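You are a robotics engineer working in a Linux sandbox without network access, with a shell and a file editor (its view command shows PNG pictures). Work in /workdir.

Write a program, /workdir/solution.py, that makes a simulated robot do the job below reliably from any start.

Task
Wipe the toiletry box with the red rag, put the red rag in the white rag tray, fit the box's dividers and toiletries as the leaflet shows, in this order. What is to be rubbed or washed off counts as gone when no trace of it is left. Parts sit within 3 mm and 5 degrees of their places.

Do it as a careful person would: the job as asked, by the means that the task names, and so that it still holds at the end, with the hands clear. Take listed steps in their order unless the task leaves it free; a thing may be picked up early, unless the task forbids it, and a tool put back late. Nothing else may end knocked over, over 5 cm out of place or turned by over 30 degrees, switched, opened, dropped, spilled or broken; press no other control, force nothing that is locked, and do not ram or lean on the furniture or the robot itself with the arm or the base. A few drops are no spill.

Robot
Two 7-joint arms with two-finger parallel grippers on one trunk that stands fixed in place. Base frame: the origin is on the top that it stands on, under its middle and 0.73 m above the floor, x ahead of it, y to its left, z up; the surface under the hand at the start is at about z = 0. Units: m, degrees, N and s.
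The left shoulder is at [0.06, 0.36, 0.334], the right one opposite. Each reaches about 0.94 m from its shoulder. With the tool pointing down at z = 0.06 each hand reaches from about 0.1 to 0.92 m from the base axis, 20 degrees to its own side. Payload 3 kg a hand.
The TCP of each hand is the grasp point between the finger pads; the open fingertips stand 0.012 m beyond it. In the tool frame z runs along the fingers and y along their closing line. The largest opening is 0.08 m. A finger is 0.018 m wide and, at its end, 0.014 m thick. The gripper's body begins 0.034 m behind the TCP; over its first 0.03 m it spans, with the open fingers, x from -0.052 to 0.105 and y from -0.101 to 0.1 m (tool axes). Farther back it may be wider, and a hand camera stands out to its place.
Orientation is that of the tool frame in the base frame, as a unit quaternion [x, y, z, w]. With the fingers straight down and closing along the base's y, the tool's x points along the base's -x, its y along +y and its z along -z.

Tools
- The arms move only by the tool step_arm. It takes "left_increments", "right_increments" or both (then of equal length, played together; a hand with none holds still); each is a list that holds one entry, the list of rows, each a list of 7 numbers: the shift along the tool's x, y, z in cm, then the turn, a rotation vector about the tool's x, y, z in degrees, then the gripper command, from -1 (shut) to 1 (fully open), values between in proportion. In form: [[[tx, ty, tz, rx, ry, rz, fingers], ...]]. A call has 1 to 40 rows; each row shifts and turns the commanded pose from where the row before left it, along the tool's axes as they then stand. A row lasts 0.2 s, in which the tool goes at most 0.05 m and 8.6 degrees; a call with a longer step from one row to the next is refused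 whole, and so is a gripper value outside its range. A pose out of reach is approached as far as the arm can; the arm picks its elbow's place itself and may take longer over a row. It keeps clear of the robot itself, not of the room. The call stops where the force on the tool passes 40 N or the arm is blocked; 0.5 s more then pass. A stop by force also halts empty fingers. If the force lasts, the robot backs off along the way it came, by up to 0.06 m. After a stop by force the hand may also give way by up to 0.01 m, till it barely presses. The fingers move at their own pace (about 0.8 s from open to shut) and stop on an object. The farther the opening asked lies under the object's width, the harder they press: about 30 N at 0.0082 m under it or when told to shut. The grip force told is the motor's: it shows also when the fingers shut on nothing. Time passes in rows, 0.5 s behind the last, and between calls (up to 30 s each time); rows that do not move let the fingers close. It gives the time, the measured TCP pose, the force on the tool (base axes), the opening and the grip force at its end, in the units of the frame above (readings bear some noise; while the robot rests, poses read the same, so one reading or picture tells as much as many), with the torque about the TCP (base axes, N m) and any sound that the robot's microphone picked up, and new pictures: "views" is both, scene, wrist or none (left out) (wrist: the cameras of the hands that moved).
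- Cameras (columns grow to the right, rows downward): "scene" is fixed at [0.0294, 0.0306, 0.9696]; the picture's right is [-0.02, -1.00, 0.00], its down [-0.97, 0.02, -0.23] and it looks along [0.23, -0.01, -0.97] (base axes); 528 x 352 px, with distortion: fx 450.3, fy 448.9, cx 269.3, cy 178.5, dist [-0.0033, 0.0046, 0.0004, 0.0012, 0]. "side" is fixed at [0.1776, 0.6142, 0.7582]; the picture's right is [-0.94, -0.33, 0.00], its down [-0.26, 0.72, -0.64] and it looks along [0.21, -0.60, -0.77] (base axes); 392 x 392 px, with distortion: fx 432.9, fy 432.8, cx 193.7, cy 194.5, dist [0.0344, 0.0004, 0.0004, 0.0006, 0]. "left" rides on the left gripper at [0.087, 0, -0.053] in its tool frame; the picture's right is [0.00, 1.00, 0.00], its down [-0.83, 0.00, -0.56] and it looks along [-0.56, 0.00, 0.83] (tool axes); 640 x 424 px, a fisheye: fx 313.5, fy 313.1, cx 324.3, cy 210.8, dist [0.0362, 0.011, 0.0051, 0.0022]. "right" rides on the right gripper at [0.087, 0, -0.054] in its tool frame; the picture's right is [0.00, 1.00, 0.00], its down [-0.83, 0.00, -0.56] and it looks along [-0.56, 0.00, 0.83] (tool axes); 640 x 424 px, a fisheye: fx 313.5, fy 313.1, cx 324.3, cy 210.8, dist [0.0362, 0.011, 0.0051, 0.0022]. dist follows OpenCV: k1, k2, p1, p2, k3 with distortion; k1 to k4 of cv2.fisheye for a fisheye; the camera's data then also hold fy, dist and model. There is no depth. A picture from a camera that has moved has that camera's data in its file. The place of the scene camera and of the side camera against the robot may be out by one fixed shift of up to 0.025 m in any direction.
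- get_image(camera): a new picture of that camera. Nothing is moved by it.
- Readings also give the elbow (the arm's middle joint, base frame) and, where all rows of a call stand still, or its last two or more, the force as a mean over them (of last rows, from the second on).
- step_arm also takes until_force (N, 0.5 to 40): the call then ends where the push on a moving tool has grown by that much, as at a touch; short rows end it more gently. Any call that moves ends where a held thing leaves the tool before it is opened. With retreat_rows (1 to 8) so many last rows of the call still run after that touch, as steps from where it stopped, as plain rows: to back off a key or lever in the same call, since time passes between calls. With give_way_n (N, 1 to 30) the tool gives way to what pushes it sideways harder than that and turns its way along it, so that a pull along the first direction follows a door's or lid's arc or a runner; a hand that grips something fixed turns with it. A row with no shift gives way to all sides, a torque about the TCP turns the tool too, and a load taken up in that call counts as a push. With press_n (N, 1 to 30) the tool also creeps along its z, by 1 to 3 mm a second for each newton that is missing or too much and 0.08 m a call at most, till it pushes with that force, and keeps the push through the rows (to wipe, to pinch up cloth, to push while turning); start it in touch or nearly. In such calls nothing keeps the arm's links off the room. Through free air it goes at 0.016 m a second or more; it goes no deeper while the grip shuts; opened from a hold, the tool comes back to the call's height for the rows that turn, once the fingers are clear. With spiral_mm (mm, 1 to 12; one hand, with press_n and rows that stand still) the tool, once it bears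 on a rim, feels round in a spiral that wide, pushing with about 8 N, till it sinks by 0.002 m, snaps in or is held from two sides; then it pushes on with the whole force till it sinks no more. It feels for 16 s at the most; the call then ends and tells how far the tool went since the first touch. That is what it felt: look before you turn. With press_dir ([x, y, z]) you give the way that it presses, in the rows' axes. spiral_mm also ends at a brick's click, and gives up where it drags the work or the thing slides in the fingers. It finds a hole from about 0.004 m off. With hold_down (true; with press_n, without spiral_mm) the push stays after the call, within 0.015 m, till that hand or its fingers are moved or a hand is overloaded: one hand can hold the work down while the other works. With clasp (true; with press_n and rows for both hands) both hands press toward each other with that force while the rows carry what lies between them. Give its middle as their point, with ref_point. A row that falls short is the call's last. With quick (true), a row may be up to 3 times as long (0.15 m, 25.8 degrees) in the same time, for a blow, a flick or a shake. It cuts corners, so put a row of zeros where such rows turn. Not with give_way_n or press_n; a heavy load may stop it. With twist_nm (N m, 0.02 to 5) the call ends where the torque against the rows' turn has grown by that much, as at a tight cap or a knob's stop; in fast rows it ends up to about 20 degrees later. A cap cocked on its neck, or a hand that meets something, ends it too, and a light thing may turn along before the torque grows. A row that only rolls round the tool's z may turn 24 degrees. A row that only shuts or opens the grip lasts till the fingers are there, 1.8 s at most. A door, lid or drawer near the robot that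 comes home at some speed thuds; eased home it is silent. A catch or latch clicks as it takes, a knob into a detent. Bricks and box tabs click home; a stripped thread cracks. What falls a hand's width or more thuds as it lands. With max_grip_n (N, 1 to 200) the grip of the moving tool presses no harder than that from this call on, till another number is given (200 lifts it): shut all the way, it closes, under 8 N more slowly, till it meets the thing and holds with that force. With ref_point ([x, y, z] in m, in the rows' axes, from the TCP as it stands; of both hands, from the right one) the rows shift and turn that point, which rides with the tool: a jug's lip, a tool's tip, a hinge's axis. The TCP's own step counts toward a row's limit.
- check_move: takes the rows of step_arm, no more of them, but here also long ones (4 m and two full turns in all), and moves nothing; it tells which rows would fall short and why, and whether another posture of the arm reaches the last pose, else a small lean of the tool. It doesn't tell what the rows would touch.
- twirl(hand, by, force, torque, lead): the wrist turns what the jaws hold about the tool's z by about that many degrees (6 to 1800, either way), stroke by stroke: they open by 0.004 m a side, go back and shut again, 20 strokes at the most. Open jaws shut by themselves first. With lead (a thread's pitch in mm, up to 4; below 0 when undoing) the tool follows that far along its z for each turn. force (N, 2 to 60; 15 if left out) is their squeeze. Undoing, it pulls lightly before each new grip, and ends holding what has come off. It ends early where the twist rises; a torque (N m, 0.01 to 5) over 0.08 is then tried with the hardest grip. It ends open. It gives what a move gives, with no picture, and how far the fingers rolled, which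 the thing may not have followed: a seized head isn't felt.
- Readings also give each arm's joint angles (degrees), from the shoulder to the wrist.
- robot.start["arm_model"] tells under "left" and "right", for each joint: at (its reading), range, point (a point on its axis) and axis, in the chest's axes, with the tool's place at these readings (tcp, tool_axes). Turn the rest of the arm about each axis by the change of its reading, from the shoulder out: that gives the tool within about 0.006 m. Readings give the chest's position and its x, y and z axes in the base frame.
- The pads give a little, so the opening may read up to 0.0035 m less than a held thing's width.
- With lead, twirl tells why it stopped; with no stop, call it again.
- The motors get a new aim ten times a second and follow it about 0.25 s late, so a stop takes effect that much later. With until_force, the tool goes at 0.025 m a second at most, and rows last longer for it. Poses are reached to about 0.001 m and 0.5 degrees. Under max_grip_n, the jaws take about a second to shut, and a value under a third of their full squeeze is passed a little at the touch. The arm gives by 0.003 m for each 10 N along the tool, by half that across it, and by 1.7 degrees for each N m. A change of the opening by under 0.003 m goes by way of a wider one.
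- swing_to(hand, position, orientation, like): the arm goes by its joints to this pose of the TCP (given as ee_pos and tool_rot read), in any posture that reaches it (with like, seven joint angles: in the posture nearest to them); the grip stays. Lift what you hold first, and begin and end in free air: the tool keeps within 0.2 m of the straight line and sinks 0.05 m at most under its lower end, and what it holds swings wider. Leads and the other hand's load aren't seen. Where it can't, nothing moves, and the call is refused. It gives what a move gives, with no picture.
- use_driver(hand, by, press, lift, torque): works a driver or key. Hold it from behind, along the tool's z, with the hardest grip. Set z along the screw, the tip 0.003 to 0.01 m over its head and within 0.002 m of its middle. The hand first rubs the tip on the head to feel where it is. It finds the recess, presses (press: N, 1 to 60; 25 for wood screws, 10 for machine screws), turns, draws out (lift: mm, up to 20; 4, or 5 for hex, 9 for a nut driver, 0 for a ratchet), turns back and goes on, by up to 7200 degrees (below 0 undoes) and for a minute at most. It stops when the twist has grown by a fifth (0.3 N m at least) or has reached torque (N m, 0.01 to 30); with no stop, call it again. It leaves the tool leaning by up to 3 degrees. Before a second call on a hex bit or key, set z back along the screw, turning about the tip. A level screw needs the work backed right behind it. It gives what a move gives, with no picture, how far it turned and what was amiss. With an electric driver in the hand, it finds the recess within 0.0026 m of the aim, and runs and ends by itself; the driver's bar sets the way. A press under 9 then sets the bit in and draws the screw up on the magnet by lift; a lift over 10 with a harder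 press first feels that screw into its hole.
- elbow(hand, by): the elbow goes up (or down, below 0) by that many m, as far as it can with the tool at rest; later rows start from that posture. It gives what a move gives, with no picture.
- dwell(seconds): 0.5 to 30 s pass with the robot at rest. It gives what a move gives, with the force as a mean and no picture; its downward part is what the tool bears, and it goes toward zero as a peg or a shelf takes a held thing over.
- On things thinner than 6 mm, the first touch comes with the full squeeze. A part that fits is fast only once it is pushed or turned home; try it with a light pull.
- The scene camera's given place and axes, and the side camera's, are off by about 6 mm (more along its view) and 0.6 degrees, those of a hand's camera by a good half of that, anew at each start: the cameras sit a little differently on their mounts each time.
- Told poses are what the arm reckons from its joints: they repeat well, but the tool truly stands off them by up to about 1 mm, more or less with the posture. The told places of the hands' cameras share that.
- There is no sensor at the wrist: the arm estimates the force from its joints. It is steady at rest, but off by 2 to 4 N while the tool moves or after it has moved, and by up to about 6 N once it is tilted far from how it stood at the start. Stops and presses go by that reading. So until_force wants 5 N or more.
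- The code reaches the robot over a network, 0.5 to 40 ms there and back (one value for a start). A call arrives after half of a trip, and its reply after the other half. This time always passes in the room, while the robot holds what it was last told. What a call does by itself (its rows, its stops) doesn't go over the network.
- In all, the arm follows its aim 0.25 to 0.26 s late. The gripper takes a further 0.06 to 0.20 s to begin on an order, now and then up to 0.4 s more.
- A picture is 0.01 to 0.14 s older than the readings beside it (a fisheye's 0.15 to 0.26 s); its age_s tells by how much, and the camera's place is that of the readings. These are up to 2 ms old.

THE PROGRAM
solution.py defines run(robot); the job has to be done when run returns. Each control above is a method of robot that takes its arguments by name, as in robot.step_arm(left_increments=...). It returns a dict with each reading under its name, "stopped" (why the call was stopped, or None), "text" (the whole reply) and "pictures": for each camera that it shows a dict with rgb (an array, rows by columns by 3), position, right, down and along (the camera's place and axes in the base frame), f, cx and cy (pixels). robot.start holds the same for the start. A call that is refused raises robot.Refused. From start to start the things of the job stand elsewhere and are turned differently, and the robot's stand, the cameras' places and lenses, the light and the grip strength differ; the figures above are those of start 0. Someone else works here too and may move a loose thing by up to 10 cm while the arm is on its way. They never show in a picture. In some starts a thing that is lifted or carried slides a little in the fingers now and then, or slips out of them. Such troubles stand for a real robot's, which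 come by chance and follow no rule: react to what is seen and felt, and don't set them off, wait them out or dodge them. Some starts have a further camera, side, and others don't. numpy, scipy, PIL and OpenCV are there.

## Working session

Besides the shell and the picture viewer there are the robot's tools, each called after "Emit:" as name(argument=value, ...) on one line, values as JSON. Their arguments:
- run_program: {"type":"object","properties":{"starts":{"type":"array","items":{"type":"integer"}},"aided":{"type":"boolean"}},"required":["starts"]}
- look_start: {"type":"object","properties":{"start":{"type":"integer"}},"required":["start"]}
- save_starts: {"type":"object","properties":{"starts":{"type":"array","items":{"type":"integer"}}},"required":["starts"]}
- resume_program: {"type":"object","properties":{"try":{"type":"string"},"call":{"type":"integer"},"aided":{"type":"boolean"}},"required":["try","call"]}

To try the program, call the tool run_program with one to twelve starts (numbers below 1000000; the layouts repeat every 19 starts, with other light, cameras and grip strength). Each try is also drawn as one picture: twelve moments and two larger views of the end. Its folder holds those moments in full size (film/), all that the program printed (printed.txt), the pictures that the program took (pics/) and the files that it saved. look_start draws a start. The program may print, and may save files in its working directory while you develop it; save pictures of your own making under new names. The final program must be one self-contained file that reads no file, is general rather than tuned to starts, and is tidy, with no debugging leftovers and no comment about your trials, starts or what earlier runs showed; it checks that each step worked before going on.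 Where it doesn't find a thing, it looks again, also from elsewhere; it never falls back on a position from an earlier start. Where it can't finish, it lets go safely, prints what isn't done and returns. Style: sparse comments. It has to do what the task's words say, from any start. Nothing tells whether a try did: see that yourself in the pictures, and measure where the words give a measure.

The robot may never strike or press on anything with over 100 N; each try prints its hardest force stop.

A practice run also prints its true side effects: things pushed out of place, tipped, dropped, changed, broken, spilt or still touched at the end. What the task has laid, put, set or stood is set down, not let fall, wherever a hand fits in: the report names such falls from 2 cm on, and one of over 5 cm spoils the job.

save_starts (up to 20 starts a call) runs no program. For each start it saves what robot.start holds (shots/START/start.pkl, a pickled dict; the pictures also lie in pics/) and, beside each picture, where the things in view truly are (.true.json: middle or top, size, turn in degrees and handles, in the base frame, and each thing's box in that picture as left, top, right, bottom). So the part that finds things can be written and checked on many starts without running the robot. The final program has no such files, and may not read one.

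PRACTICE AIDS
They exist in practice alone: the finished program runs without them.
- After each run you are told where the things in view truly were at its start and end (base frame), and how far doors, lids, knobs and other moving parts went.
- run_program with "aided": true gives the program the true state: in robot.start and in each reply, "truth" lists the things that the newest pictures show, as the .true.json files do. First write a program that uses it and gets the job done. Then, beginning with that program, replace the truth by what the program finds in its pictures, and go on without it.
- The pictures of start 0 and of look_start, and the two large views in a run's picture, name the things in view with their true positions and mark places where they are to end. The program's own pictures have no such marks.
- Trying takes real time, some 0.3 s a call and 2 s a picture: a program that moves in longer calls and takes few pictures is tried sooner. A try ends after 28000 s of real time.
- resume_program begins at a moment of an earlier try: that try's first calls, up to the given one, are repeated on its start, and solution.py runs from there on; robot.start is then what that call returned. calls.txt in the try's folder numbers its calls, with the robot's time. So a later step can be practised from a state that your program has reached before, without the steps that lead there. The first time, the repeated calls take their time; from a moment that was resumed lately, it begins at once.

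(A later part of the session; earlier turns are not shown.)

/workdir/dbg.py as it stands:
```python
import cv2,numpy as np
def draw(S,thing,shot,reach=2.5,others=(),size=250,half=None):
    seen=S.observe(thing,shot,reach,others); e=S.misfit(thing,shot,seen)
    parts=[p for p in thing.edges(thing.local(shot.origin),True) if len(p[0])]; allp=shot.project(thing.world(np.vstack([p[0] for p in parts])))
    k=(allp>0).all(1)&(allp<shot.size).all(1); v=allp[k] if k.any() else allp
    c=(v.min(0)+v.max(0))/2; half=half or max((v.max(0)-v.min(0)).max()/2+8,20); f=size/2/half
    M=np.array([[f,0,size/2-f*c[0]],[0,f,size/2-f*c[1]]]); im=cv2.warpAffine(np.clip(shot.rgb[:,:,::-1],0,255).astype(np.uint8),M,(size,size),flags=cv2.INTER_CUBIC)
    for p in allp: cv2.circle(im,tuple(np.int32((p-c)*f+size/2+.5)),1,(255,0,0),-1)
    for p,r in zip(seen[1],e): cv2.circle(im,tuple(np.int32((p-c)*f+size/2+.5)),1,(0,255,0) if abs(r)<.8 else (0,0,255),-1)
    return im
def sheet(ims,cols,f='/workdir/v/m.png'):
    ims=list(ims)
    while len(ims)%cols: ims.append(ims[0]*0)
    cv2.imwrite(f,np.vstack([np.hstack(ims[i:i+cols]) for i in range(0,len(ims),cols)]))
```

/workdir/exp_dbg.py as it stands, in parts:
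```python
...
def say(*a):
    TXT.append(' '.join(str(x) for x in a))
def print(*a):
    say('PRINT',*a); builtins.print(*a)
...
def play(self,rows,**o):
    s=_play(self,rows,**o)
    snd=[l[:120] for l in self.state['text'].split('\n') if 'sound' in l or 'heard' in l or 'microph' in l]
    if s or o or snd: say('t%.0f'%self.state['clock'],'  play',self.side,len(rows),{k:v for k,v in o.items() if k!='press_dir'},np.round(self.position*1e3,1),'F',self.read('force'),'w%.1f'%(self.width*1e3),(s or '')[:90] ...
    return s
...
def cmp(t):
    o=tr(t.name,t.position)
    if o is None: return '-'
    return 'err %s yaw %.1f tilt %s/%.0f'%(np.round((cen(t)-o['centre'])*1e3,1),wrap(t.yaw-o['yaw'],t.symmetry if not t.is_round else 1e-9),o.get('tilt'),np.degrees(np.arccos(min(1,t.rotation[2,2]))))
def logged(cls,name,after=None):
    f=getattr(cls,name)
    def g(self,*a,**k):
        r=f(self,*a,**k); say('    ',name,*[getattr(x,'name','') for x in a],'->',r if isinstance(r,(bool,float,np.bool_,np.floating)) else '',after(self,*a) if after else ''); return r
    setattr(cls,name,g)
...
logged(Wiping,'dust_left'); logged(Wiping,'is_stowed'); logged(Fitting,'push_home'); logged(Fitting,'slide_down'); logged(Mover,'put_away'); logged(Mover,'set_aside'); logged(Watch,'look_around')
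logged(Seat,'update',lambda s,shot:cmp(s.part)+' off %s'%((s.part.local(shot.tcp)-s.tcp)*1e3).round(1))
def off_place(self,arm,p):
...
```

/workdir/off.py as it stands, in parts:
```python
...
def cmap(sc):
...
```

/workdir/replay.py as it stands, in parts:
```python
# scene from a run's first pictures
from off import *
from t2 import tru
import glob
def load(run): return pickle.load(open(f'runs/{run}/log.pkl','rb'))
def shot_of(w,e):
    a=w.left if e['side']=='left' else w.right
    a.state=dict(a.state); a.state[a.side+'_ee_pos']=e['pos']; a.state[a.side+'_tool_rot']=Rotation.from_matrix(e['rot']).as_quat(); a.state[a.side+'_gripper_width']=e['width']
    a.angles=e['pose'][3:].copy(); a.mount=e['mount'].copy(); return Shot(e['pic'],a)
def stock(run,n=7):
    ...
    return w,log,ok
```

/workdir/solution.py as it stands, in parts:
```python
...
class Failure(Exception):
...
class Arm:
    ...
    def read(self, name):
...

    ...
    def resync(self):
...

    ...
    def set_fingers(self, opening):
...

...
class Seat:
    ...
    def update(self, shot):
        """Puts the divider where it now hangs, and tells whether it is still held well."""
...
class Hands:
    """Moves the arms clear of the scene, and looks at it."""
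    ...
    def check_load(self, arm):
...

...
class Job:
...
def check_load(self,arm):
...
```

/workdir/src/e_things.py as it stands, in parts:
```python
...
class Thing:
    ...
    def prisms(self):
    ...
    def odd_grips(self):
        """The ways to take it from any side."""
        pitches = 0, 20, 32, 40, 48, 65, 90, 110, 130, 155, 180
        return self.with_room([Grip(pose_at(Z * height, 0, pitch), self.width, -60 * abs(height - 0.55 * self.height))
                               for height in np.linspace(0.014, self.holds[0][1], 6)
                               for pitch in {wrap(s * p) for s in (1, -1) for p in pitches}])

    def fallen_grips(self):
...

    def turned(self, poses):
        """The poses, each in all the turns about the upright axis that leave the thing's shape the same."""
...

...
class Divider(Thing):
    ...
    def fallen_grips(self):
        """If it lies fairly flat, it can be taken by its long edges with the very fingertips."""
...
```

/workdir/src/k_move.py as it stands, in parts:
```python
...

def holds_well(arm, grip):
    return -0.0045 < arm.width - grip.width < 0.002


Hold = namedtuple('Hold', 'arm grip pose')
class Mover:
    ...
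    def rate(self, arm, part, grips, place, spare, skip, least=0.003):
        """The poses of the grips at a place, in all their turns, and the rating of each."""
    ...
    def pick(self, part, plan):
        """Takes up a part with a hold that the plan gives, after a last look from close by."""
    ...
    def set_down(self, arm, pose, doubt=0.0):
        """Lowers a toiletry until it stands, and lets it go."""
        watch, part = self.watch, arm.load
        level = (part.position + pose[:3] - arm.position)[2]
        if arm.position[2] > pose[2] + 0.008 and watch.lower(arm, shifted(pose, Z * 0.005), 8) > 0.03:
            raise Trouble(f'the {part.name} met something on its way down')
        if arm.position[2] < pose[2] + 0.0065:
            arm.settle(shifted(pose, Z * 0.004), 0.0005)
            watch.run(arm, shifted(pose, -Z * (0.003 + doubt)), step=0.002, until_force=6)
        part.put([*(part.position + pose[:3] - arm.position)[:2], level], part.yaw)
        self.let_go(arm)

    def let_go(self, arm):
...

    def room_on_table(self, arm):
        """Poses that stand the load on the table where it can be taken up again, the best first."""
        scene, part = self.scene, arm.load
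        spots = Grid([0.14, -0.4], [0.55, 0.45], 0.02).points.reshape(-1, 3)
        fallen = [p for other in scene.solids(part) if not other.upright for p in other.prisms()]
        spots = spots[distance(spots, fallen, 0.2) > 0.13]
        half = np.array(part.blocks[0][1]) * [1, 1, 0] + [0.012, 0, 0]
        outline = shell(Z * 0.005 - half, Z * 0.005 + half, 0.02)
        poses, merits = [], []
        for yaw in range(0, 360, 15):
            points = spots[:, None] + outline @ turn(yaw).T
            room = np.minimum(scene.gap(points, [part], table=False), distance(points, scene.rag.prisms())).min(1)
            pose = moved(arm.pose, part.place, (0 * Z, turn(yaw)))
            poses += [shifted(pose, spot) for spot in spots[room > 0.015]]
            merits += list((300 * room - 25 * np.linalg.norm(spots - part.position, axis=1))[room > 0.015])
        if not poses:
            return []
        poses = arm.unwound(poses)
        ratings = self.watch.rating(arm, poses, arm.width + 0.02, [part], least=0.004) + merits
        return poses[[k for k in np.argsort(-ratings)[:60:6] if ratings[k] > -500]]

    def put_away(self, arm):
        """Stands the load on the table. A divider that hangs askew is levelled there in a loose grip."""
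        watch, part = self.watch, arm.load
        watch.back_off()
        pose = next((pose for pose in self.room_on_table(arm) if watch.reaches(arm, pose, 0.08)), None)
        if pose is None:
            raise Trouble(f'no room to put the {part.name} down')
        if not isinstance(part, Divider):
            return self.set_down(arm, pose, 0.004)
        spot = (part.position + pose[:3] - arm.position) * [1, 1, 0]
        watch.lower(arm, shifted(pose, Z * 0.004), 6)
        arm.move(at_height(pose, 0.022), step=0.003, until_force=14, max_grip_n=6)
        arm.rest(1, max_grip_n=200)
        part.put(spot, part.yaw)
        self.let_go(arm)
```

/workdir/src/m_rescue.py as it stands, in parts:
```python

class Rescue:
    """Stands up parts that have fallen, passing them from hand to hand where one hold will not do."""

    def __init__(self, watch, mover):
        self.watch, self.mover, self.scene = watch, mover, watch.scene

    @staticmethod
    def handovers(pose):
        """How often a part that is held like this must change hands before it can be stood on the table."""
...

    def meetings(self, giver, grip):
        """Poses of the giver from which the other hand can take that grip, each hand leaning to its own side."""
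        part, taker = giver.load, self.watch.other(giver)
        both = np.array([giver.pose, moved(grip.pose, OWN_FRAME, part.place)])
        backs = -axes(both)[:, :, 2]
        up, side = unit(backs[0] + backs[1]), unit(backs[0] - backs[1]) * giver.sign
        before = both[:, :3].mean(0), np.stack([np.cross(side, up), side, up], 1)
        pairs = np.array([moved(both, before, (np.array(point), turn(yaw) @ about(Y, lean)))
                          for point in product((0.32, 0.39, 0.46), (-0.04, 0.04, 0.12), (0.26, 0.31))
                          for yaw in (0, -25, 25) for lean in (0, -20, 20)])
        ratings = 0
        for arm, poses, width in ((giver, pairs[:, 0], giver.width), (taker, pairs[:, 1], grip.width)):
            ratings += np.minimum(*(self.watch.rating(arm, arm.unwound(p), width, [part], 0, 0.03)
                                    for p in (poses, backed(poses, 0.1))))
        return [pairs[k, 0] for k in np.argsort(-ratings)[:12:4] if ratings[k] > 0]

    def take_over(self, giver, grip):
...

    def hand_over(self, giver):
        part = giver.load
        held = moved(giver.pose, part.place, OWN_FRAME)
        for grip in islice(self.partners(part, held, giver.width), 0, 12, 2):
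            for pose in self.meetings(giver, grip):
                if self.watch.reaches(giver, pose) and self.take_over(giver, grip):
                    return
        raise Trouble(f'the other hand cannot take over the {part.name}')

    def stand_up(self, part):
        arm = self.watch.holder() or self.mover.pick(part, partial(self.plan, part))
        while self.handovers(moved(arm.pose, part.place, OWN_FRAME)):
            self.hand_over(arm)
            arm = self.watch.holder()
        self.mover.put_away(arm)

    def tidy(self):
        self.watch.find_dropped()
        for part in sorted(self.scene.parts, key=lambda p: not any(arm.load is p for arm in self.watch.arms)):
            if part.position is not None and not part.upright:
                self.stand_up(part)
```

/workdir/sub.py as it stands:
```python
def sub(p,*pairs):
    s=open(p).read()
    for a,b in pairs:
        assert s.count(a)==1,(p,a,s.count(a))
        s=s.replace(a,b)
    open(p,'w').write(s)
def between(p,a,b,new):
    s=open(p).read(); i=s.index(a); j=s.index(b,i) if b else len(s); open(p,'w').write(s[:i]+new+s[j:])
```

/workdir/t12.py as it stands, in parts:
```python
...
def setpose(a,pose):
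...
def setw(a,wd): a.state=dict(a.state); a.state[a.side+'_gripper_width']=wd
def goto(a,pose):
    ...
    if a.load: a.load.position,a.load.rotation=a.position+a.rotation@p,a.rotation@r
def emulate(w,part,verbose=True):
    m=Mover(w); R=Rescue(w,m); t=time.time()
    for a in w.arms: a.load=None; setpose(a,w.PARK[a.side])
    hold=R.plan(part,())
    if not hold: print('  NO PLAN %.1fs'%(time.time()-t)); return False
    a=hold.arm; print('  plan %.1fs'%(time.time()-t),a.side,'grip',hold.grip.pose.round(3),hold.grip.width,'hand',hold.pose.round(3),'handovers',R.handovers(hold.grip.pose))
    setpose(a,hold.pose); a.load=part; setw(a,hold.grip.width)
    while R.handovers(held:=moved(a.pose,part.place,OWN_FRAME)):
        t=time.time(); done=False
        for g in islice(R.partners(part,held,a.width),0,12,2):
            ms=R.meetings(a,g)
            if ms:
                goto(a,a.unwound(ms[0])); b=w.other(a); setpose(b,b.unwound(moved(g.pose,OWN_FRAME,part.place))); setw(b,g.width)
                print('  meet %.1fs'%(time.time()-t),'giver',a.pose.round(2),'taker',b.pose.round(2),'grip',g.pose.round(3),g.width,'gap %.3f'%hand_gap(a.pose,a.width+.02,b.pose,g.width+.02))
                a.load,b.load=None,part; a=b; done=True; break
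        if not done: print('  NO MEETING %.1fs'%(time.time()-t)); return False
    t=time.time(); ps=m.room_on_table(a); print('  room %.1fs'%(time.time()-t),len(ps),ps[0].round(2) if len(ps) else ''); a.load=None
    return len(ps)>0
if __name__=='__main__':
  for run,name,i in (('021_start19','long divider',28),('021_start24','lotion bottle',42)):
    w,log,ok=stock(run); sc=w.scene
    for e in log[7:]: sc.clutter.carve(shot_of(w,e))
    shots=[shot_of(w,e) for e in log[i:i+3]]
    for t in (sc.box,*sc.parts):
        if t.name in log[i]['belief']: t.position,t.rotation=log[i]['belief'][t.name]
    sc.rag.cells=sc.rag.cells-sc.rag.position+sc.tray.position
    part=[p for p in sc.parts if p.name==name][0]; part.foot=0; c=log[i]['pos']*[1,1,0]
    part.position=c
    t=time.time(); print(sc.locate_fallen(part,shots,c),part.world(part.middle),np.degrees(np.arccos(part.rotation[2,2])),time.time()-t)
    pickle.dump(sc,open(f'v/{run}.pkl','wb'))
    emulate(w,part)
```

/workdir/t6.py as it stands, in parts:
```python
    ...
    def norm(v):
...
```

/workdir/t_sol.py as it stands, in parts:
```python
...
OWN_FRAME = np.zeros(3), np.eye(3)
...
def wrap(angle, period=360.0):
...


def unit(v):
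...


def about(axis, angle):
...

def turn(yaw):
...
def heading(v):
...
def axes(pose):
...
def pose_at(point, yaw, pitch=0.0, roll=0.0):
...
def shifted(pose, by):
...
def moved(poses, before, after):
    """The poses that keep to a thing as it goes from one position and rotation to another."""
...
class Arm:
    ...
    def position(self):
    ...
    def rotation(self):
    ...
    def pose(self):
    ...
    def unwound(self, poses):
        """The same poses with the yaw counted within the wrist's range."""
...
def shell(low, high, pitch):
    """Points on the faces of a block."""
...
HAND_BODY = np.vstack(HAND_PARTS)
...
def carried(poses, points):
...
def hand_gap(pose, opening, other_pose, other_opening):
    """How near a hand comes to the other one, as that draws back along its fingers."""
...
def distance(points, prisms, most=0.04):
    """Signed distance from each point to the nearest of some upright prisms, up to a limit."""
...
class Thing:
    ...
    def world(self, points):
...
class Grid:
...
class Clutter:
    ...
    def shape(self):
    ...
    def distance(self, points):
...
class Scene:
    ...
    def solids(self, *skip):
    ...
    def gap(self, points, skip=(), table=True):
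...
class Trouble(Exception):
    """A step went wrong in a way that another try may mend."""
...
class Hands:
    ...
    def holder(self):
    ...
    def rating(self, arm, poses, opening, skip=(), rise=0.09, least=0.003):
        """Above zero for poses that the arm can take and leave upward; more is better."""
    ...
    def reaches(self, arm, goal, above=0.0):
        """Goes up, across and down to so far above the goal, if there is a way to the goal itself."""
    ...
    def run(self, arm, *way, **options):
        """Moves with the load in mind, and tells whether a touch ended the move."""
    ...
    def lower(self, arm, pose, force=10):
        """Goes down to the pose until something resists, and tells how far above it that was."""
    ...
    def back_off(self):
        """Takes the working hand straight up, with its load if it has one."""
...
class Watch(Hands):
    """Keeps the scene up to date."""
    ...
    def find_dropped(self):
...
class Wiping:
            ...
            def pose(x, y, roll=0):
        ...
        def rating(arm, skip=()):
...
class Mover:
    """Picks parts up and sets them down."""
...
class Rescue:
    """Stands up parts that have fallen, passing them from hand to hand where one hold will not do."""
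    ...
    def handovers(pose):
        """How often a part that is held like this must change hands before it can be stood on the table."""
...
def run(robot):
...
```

```bash
cd /workdir; cat > t13.py <<'E'
from t12 import *
sc=pickle.load(open('v/021_start19.pkl','rb')); w=Watch(FR(0)); w.scene=sc; m=Mover(w); R=Rescue(w,m); part=sc.long
sc.clutter.solid[:]=False; sc.clutter.solid[0,0,0]=True; sc.clutter.field=None; sc.holder={}
for p in sc.parts: p.__dict__.pop('odd_grips',None); p.position=None
for p in sc.parts[3:]:
  print([(round(g.pose[2]*1e3),int(g.pose[4])) for g in p.odd_grips if R.handovers(g.pose)==0])
  for rot in (about(X,90),):
    for yaw in (0,70,140,210,290):
        keep=p.place; p.rotation=turn(yaw)@rot; p.position=np.array([.42,-.12,0])-p.rotation@p.middle; p.position[2]-=p.world(p.surface)[:,2].min()
        print(p.name,yaw,rot[2]); emulate(w,p); p.position,p.rotation=keep
E
time python3 t13.py > v/o.txt; grep -v "^  room.* 10 " v/o.txt | sed 's/  */ /g' | cut -c1-170 | head -c 14000
```

```text
[(42, 0), (42, 20), (42, -20), (51, 0), (51, 20), (51, 32), (51, 40), (51, 48), (51, -40), (51, -32), (51, -20), (60, 0), (60, 20), (60, 32), (60, 40), (60, 48), (60, -48
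balm pot 0 [0. 1. 0.]
 plan 0.3s left grip [ 0. 0. 0.06 0. -48. 0. ] 0.046 hand [ 0.42 -0.146 0.023 -90. 42. -0. ] handovers 0
balm pot 70 [0. 1. 0.]
 NO PLAN 9.7s
balm pot 140 [0. 1. 0.]
 plan 0.3s left grip [ 0. 0. 0.06 0. -48. 0. ] 0.046 hand [ 0.437 -0.1 0.023 50. 42. -0. ] handovers 0
balm pot 210 [0. 1. 0.]
 NO PLAN 10.7s
balm pot 290 [0. 1. 0.]
 NO PLAN 10.8s
[(65, 48), (65, -48), (78, 0), (78, 20), (78, 32), (78, 40), (78, 48), (78, -48), (78, -40), (78, -32), (78, -20)]
lotion bottle 0 [0. 1. 0.]
 plan 0.3s left grip [ 0. 0. 0.065 0. -48. 0. ] 0.038 hand [ 0.42 -0.13 0.019 -90. 42. -0. ] handovers 0
lotion bottle 70 [0. 1. 0.]
 plan 0.3s left grip [ 0. 0. 0.065 0. -48. 0. ] 0.038 hand [ 0.43 -0.123 0.019 -20. 42. -0. ] handovers 0
lotion bottle 140 [0. 1. 0.]
 plan 0.3s left grip [ 0. 0. 0.078 0. -48. 0. ] 0.038 hand [ 0.435 -0.102 0.019 50. 42. -0. ] handovers 0
lotion bottle 210 [0. 1. 0.]
 plan 1.7s left grip [ 0. 0. 0.065 0. 110. 0. ] 0.038 hand [ 0.415 -0.111 0.019 -60. 20. 0. ] handovers 1
 meet 0.9s giver [ 0.46 -0.02 0.25 90. 50. 0. ] taker [ 0.46 -0.06 0.27 90. -50. 0. ] grip [ 0. 0. 0.104 90. 10. 0. ] 0.022 gap 0.012
lotion bottle 290 [0. 1. 0.]
 plan 0.9s left grip [ 0. 0. 0.065 0. 110. 0. ] 0.038 hand [ 0.41 -0.123 0.019 20. 20. 0. ] handovers 1
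 meet 0.9s giver [ 0.46 -0.02 0.25 90. 50. -0. ] taker [ 0.46 -0.06 0.27 90. -50. -0. ] grip [ 0. 0. 0.104 90. 10. 0. ] 0.022 gap 0.012
[(73, 48), (88, 48), (88, -48)]
toner bottle 0 [0. 1. 0.]
 plan 0.1s left grip [ 0. 0. 0.088 0. -48. 0. ] 0.035 hand [ 0.42 -0.139 0.018 -90. 42. -0. ] handovers 0
toner bottle 70 [0. 1. 0.]
 plan 0.1s left grip [ 0. 0. 0.088 0. -48. 0. ] 0.035 hand [ 0.438 -0.126 0.018 -20. 42. -0. ] handovers 0
toner bottle 140 [0. 1. 0.]
 plan 0.1s right grip [ 0. 0. 0.088 0. -48. 0. ] 0.035 hand [ 0.432 -0.105 0.018 50. 42. -0. ] handovers 0
toner bottle 210 [0. 1. 0.]
 plan 0.5s left grip [ 0. 0. 0.073 0. 90. 0. ] 0.035 hand [ 0.418 -0.116 0.018 -60. 0. 0. ] handovers 1
 meet 0.6s giver [ 0.46 0.05 0.24 90. 61. 0. ] taker [ 0.46 0.03 0.28 -90. 61. -0. ] grip [ 0. 0. 0.12 -90. 32. 0. ] 0.021 gap 0.015
toner bottle 290 [0. 1. 0.]
 plan 0.2s left grip [ 0. 0. 0.073 0. -110. 0. ] 0.035 hand [ 0.416 -0.121 0.018 -160. -20. -0. ] handovers 1
 meet 0.4s giver [ 0.32 -0.02 0.3 -67.82 -46.04 -29.52] taker [ 0.32 -0.06 0.32 67.82 -46.04 29.52] grip [ 0. 0. 0.12 90. 10. 0. ] 0.021 gap 0.019
real	1m23.047s
user	1m19.814s
sys	0m2.924s
```

```bash
cd /workdir; python3 - <<'E'
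from sub import *
sub('src/e_things.py',("""        pitches = 0, 20, 32, 40, 48, 65, 90, 110, 130, 155, 180
""",""),("""                               for pitch in {wrap(s * p) for s in (1, -1) for p in pitches}])""",
"""                               for pitch in np.outer((1, -1), (10, 25, 40, 48, 65, 90, 110, 132)).flat])"""))
between('src/k_move.py',"    def room_on_table","    def put_away",'''    def room_on_table(self, arm, attitude, *later):
        """Poses that rest the load on the table in that attitude and leave room for later grips, the best first."""
        scene, part = self.scene, arm.load
        spots = Grid([0.14, -0.4], [0.55, 0.45], 0.02).points.reshape(-1, 3)
        fallen = [p for other in scene.solids(part) if not other.upright for p in other.prisms()]
        spots = spots[distance(spots, fallen, 0.2) > 0.13]
        body = part.surface @ attitude.T
        low, high = body.min(0), body.max(0)
        outline = shell([low[0] - 0.012, low[1], 0.005], [high[0] + 0.012, high[1], 0.005], 0.02)
        hands, poses, merits = np.array([own_pose(arm), *later]), [], []
        for rotation in turn(np.arange(0, 360, 15)):
            points = spots[:, None] + outline @ rotation.T
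            room = np.minimum(scene.gap(points, [part], table=False), distance(points, scene.rag.prisms())).min(1)
            placed = moved(hands, OWN_FRAME, (-Z * low[2], rotation @ attitude))
            poses += [shifted(placed, spot) for spot in spots[room > 0.015]]
            merits += list((300 * room - 25 * np.linalg.norm(spots - part.position, axis=1))[room > 0.015])
        if not poses:
            return []
        poses = arm.unwound(poses)
        ratings = merits + np.min([self.watch.rating(arm, p, part.width + 0.02, [part], least=0.004)
                                   for p in poses.swapaxes(0, 1)], 0)
        return poses[[k for k in np.argsort(-ratings)[:60:6] if ratings[k] > -500], 0]

    def over_table(self, arm, attitude=np.eye(3), *later):
        self.watch.back_off()
        for pose in self.room_on_table(arm, attitude, *later):
            if self.watch.reaches(arm, pose, 0.08):
                return pose
        raise Trouble(f'no room to put the {arm.load.name} down')

''')
sub('src/k_move.py',("""        watch, part = self.watch, arm.load
        watch.back_off()
        pose = next((pose for pose in self.room_on_table(arm) if watch.reaches(arm, pose, 0.08)), None)
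        if pose is None:
            raise Trouble(f'no room to put the {part.name} down')
""","""        watch, part, pose = self.watch, arm.load, self.over_table(arm)
"""),("""def holds_well(arm, grip):""","""def own_pose(arm):
    \"\"\"The hand's pose in the frame of its load.\"\"\"
    return moved(arm.pose, arm.load.place, OWN_FRAME)


def holds_well(arm, grip):"""))
between('src/m_rescue.py',"class Rescue:","    def meetings",'''def can_rest(part, pose, up):
    """Whether a part that is held like this can be put on the table with that side of it up."""
    return axes(pose)[:, 2] @ up < -0.6 and (carried(pose, HAND_BODY) @ up).min() > (part.surface @ up).min() + 0.005


def held_side(pose):
    return unit(axes(pose)[:, 2] * [-1, -1, 0])


def regrips(part, pose):
    """How often a part that is held like this must be gripped anew before it can be stood on the table."""
    if can_rest(part, pose, Z):
        return 0
    if isinstance(part, Divider):
        return 1 if axes(pose)[2, 2] < 0.5 else 2
    return 1 if can_rest(part, pose, held_side(pose)) else np.inf


class Rescue:
    """Stands up fallen parts. Where one hold will not do, a divider changes hands and a toiletry is laid out anew."""

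    def __init__(self, watch, mover):
        self.watch, self.mover, self.scene = watch, mover, watch.scene

    @staticmethod
    def partners(part, pose, width):
        """The grips by which the other hand can take over with gain, the best first."""
        for grip in sorted([*part.grips, *part.odd_grips], key=lambda g: 100 * regrips(part, g.pose) - g.merit):
            if regrips(part, grip.pose) >= regrips(part, pose):
                break
            for other in part.turned(grip.pose[None])[0]:
                wide, other_wide = width + 0.02, grip.width + 0.02
                if (abs(axes(pose)[:, 2] @ axes(other)[:, 2] + 0.1) < 0.55
                        and hand_gap(pose, wide, other, other_wide) > 0.018
                        and hand_gap(other, other_wide, pose, wide) > 0.018):
                    yield grip._replace(pose=other)

    def plan(self, part, skip):
        grips, choices = part.fallen_grips(), []
        merits = np.array([g.merit - 14 * regrips(part, g.pose) for g in grips])
        for arm in self.watch.arms:
            poses, ratings = self.mover.rate(arm, part, grips, part.place, Mover.SPARE, skip, 0.001)
            ratings += merits[:, None] - 12 * abs(axes(poses)[..., 2, 1]) * part.is_round
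            choices += [(row.max(), Hold(arm, grip, turns[row.argmax()]))
                        for grip, turns, row in zip(grips, poses, ratings) if row.max() > -500]
        for _, hold in sorted(choices, key=lambda choice: -choice[0])[:12]:
            passes = isinstance(part, Divider) and regrips(part, hold.grip.pose)
            if not passes or any(self.partners(part, hold.grip.pose, hold.grip.width)):
                return hold

''')
between('src/m_rescue.py',"    def hand_over",None,'''    def hand_over(self, giver):
        for grip in islice(self.partners(giver.load, own_pose(giver), giver.width), 0, 12, 2):
            for pose in self.meetings(giver, grip):
                if self.watch.reaches(giver, pose) and self.take_over(giver, grip):
                    return
        raise Trouble(f'the other hand cannot take over the {giver.load.name}')

    def lay_out(self, arm):
        """Lays a toiletry on its side where a hand that leans toward its top can take it."""
        part, up = arm.load, held_side(own_pose(arm))
        leaning = pose_at(Z * part.holds[0][1], heading(-up), -48)
        pose = self.mover.over_table(arm, np.array([Z, np.cross(up, Z), up]), leaning)
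        self.watch.lower(arm, shifted(pose, Z * 0.006), 8)
        self.watch.run(arm, shifted(pose, -Z * 0.005), step=0.002, until_force=6)
        part.position = part.position - Z * part.world(part.surface)[:, 2].min()
        self.mover.let_go(arm)

    def stand_up(self, part):
        for _ in range(5):
            arm = self.watch.holder() or self.mover.pick(part, partial(self.plan, part))
            if not regrips(part, own_pose(arm)):
                return self.mover.put_away(arm)
            if isinstance(part, Divider):
                self.hand_over(arm)
            else:
                self.lay_out(arm)
        raise Trouble(f'the {part.name} is not upright')

    def tidy(self):
        self.watch.find_dropped()
        for part in sorted(self.scene.parts, key=lambda p: not any(arm.load is p for arm in self.watch.arms)):
            if part.position is not None and not part.upright:
                self.stand_up(part)
''')
between('t12.py',"def emulate","if __name__",'''def emulate(w,part,verbose=True):
    m=Mover(w); R=Rescue(w,m); t=time.time()
    for a in w.arms: a.load=None; setpose(a,w.PARK[a.side])
    for _ in range(4):
        a=w.holder()
        if not a:
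            t=time.time(); hold=R.plan(part,())
            if not hold: print('  NO PLAN %.1fs'%(time.time()-t)); return False
            a=hold.arm; print('  plan %.1fs'%(time.time()-t),a.side,'grip',hold.grip.pose.round(3),hold.grip.width,'hand',hold.pose.round(3),'regrips',regrips(part,hold.grip.pose))
            setpose(a,hold.pose); a.load=part; setw(a,hold.grip.width)
        held=own_pose(a); t=time.time()
        if not regrips(part,held):
            ps=m.room_on_table(a,np.eye(3)); print('  room %.1fs'%(time.time()-t),len(ps),ps[0].round(2) if len(ps) else ''); a.load=None
            return len(ps)>0
        if isinstance(part,Divider):
            done=False
            for g in islice(R.partners(part,held,a.width),0,12,2):
                ms=R.meetings(a,g)
                if ms:
                    goto(a,a.unwound(ms[0])); b=w.other(a); setpose(b,b.unwound(moved(g.pose,OWN_FRAME,part.place))); setw(b,g.width)
                    print('  meet %.1fs'%(time.time()-t),'giver',a.pose.round(2),'taker',b.pose.round(2),'grip',g.pose.round(3),g.width,'gap %.3f'%hand_gap(a.pose,a.width+.02,b.pose,g.width+.02))
                    a.load,b.load=None,part; done=True; break
            if not done: print('  NO MEETING %.1fs'%(time.time()-t)); return False
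        else:
            up=held_side(held); ps=m.room_on_table(a,np.array([Z,np.cross(up,Z),up]),pose_at(Z*part.holds[0][1],heading(-up),-48))
            print('  lay %.1fs'%(time.time()-t),len(ps),ps[0].round(2) if len(ps) else '')
            if not len(ps): return False
            goto(a,ps[0]); a.load=None
    print('  LOOP')
''')
E
cat > t13.py <<'E'
from t12 import *
W=pickle.load(open('v/scenes.pkl','rb')); r=np.random.default_rng(1)
import io,contextlib
for s,sc in W.items():
  w=Watch(FR(s)); w.scene=sc; sc.rag.cells=sc.rag.cells-sc.rag.position+sc.tray.position; out=[]
  for k in (int(r.integers(3)),3+int(r.integers(3))):
    p=sc.parts[k]; keep=p.place
    for _ in range(300):
        p.rotation=turn(r.uniform(0,360))@about(X,90); p.position=keep[0]*[1,1,0]+np.r_[r.normal(size=2)*.07,0]-p.rotation@p.middle; p.position[2]-=p.world(p.surface)[:,2].min()
        if sc.gap(p.world(p.surface),[p],False).min()>0.003: break
    f=io.StringIO()
    with contextlib.redirect_stdout(f): ok=emulate(w,p)
    out.append(p.name[:5]+' '+' '.join(l.split()[0]+(l.split()[1]) for l in f.getvalue().splitlines())+(' OK' if ok else ' FAIL'))
    p.position,p.rotation=keep
  print(s,' | '.join(out),flush=True)
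E
time python3 t13.py
```

```text
1 secon NOPLAN FAIL | lotio plan0.3s lay2.0s plan0.3s room1.7s OK
2 long  plan0.6s meet0.5s room1.2s OK | lotio NOPLAN FAIL
3 secon NOPLAN FAIL | balm  plan0.3s lay2.6s plan0.2s room1.7s OK
4 long  NOPLAN FAIL | balm  plan0.3s lay2.6s plan0.3s room1.6s OK
5 first NOPLAN FAIL | toner NOPLAN FAIL
6 first NOPLAN FAIL | balm  NOPLAN FAIL
8 long  NOPLAN FAIL | toner plan0.1s lay2.2s plan0.1s room2.0s OK
9 secon NOPLAN FAIL | toner plan0.1s lay1.4s FAIL
10 long  NOPLAN FAIL | toner NOPLAN FAIL
11 secon plan0.6s meet0.6s room1.6s OK | balm  NOPLAN FAIL
13 long  NOPLAN FAIL | lotio NOPLAN FAIL
14 first NOPLAN FAIL | balm  plan0.3s room2.1s OK
16 secon plan0.5s meet0.4s room1.6s OK | balm  NOPLAN FAIL
17 first plan0.5s meet0.5s room0.9s OK | lotio NOPLAN FAIL
18 long  plan0.3s meet0.3s room0.9s OK | lotio plan0.3s lay1.5s FAIL
real	0m44.749s
user	0m43.548s
sys	0m0.758s
```

```bash
cd /workdir; cat > t14.py <<'E'
from t12 import *
from dbg import sheet
W=pickle.load(open('v/scenes.pkl','rb')); r=np.random.default_rng(1); ims=[]
for s,sc in W.items():
  w=Watch(FR(s)); w.scene=sc; sc.rag.cells=sc.rag.cells-sc.rag.position+sc.tray.position; out=[]; R=Rescue(w,Mover(w))
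  for k in (int(r.integers(3)),3+int(r.integers(3))):
    p=sc.parts[k]; keep=p.place
    for _ in range(300):
        p.rotation=turn(r.uniform(0,360))@about(X,90); p.position=keep[0]*[1,1,0]+np.r_[r.normal(size=2)*.07,0]-p.rotation@p.middle; p.position[2]-=p.world(p.surface)[:,2].min()
        if sc.gap(p.world(p.surface),[p],False).min()>0.003: break
    later=sc.parts[k+1:]; done=sc.parts[:k]
    res='free' if R.plan(p,done) else 'aside' if R.plan(p,sc.parts) else None
    if not res:
        d=sc.clutter.distance; sc.clutter.distance=lambda pts:np.full(pts.shape[:-1],1.)
        res='clutter' if R.plan(p,sc.parts) else 'HARD'; del sc.clutter.distance
    out.append(p.name[:5]+' '+res+str(p.world(p.middle)[:2].round(2)))
    if res in('clutter','HARD'):
        im=np.ascontiguousarray(cmap(sc))
        for q in p.world(p.surface):
            i,j=((q[:2]-[-.1,-.75])/.01*3+1).astype(int); im[im.shape[0]-1-i,im.shape[1]-1-j]=(0,255,0)
        cv2.putText(im,f'{s} {p.name[:5]} {res}',(5,235),0,.6,(255,255,255),2); ims.append(im)
    p.position,p.rotation=keep
  print(s,' | '.join(out),flush=True)
sheet(ims,3)
E
time python3 t14.py
```

```text
1 secon HARD[0.17 0.1 ] | lotio free[ 0.48 -0.21]
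2 long  free[ 0.2  -0.15] | lotio clutter[ 0.49 -0.29]
3 secon aside[ 0.42 -0.03] | balm  free[ 0.23 -0.11]
4 long  HARD[ 0.09 -0.07] | balm  free[ 0.34 -0.03]
5 first HARD[0.42 0.02] | toner clutter[ 0.48 -0.05]
6 first aside[ 0.16 -0.17] | balm  clutter[ 0.31 -0.17]
8 long  free[ 0.42 -0.28] | toner free[ 0.09 -0.13]
9 secon aside[ 0.25 -0.21] | toner free[ 0.41 -0.19]
10 long  free[ 0.17 -0.03] | toner clutter[ 0.29 -0.22]
11 secon free[ 0.16 -0.1 ] | balm  aside[ 0.45 -0.29]
13 long  free[ 0.2  -0.24] | lotio clutter[ 0.59 -0.25]
14 first clutter[ 0.33 -0.4 ] | balm  free[ 0.5  -0.32]
16 secon free[ 0.12 -0.22] | balm  clutter[ 0.25 -0.31]
17 first free[ 0.31 -0.17] | lotio clutter[ 0.34 -0.16]
18 long  free[ 0.11 -0.05] | lotio free[ 0.45 -0.13]
real	0m29.205s
user	0m28.718s
sys	0m0.315s
```

View /workdir/v/m.png

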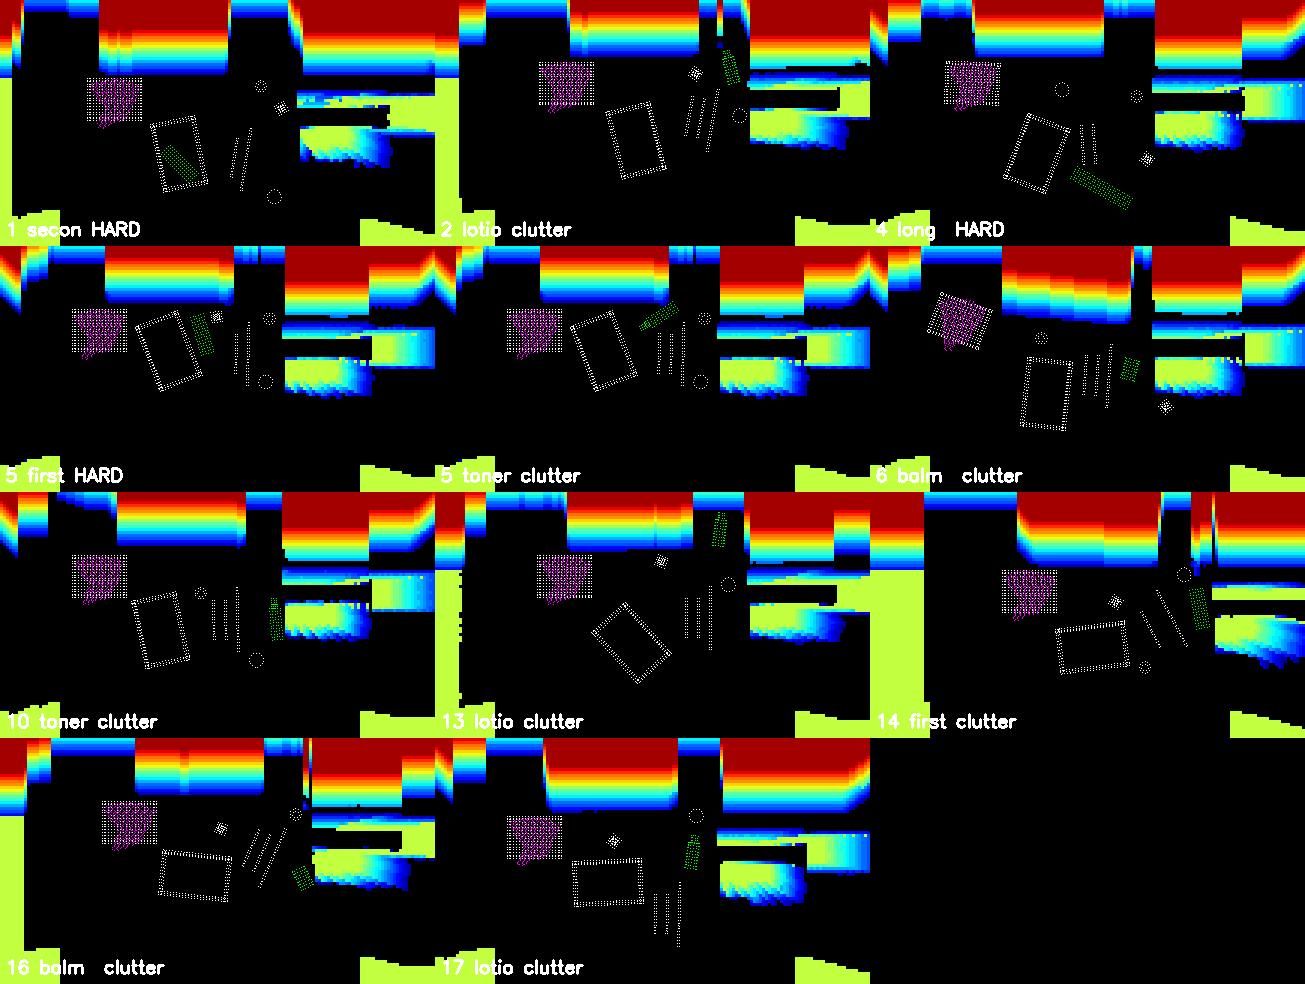

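```bash
cd /workdir; python3 - <<'E'
from sub import *
sub('exp_dbg.py',("logged(Seat,'update'","""logged(Scene,'locate_fallen',lambda s,t,*a:cmp(t)+' at %s'%(t.world(t.middle)*1e3).round()); logged(Rescue,'take_over'); logged(Rescue,'lay_out'); logged(Watch,'examine')
_grasp=Mover.grasp
def grasp(self,part,hold):
    say('     grasp',part.name,hold.arm.side,(hold.pose[:3]*1e3).round(),hold.pose[3:].round(),'grip',(hold.grip.pose[:3]*1e3).round(),hold.grip.pose[3:].round(),'w',hold.grip.width)
    try: return _grasp(self,part,hold)
    finally: say('     width %.1f'%(hold.arm.width*1e3),'F',hold.arm.read('force'))
Mover.grasp=grasp
logged(Seat,'update'"""))
E
cat > exp_a.py <<'E'
# practice harness: no wiping; lets go of some parts during their first carry to exercise the recovery
_init=Job.__init__
def init(self,robot):
    _init(self,robot); global RND,DROP,SKIP
    RND=np.random.default_rng(int(robot.start['pictures']['scene']['rgb'].sum())%100000)
    P=self.scene.parts; DROP={P[RND.integers(3)],P[3+RND.integers(3)]}; SKIP=set()
    if RND.random()<0.6: DROP.add(P[RND.integers(6)])
    self.steps=[self.steps[0]]+self.steps[3:9]
Job.__init__=init
_hrun=Hands.run
def hrun(self,arm,*way,**o):
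    import sys
    if arm.load in DROP and sys._getframe(1).f_code.co_name=='reaches' and sys._getframe(3).f_code.co_name=='bring':
        DROP.discard(arm.load)
        poses=between([arm.pose,*way],0.025,7.0); k=int(RND.integers(3,min(16,len(poses)-2)))
        rows=arm.rows(poses[:k+2])
        for r in rows[k-1:]: r[6]=min(1,(arm.width+0.014)/0.04-1)
        arm.play(rows); arm.resync(); arm.angles=arm.unwound(arm.pose)[3:]; arm.set_fingers(0)
        builtins.print('LET GO',arm.load.name,'t%.0f'%arm.state['clock'],np.round(arm.position*1e3)); say('LETGO',arm.load.name)
        return self.check_load(arm)
    return _hrun(self,arm,*way,**o)
Hands.run=hrun
def tidy(self):
    self.watch.find_dropped()
    for part in sorted(self.scene.parts, key=lambda p: not any(arm.load is p for arm in self.watch.arms)):
        if part.position is not None and not part.upright and part not in SKIP:
            say('=== stand up',part.name); self.stand_up(part); builtins.print('stood up',part.name,'t%.0f'%max(a.state['clock'] for a in self.watch.arms))
Rescue.tidy=tidy
def do(self):
    while self.steps:
        name,step=self.steps.pop(0)
        try:
            if not any(p.name in name for p in SKIP): self.attempt(step)
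        except Failure as e:
            builtins.print('GAVE UP',name,e); say('GAVE UP',name,e); self.watch.dropped=None
            SKIP.update(p for p in self.scene.parts if not p.upright)
            if self.watch.holder(): return
            if any(isinstance(p,Divider) and p.is_short for p in SKIP): SKIP.add(self.scene.long)
        for arm in self.watch.arms: arm.refused.clear()
Job.do=do
def attempt(self, step):
    seen=[]
    for _ in range(6):
        try:
            self.rescue.tidy()
            return step()
        except Trouble as trouble:
            print(f'Trying again: {trouble}'[:110])
            self.watch.back_off(); seen.append(str(trouble))
            if seen.count(str(trouble))>=3 or ('no room' in str(trouble) and seen.count(str(trouble))>=2): break
    raise Failure('too many tries')
Job.attempt=attempt
E
cat src/*.py exp_dbg.py exp_a.py > solution.py; python3 -c "import solution"; python3 -m pyflakes solution.py 2>&1 | head; rm -rf src_022; cp -r src src_022
```

```text
python3.13: No module named pyflakes
```

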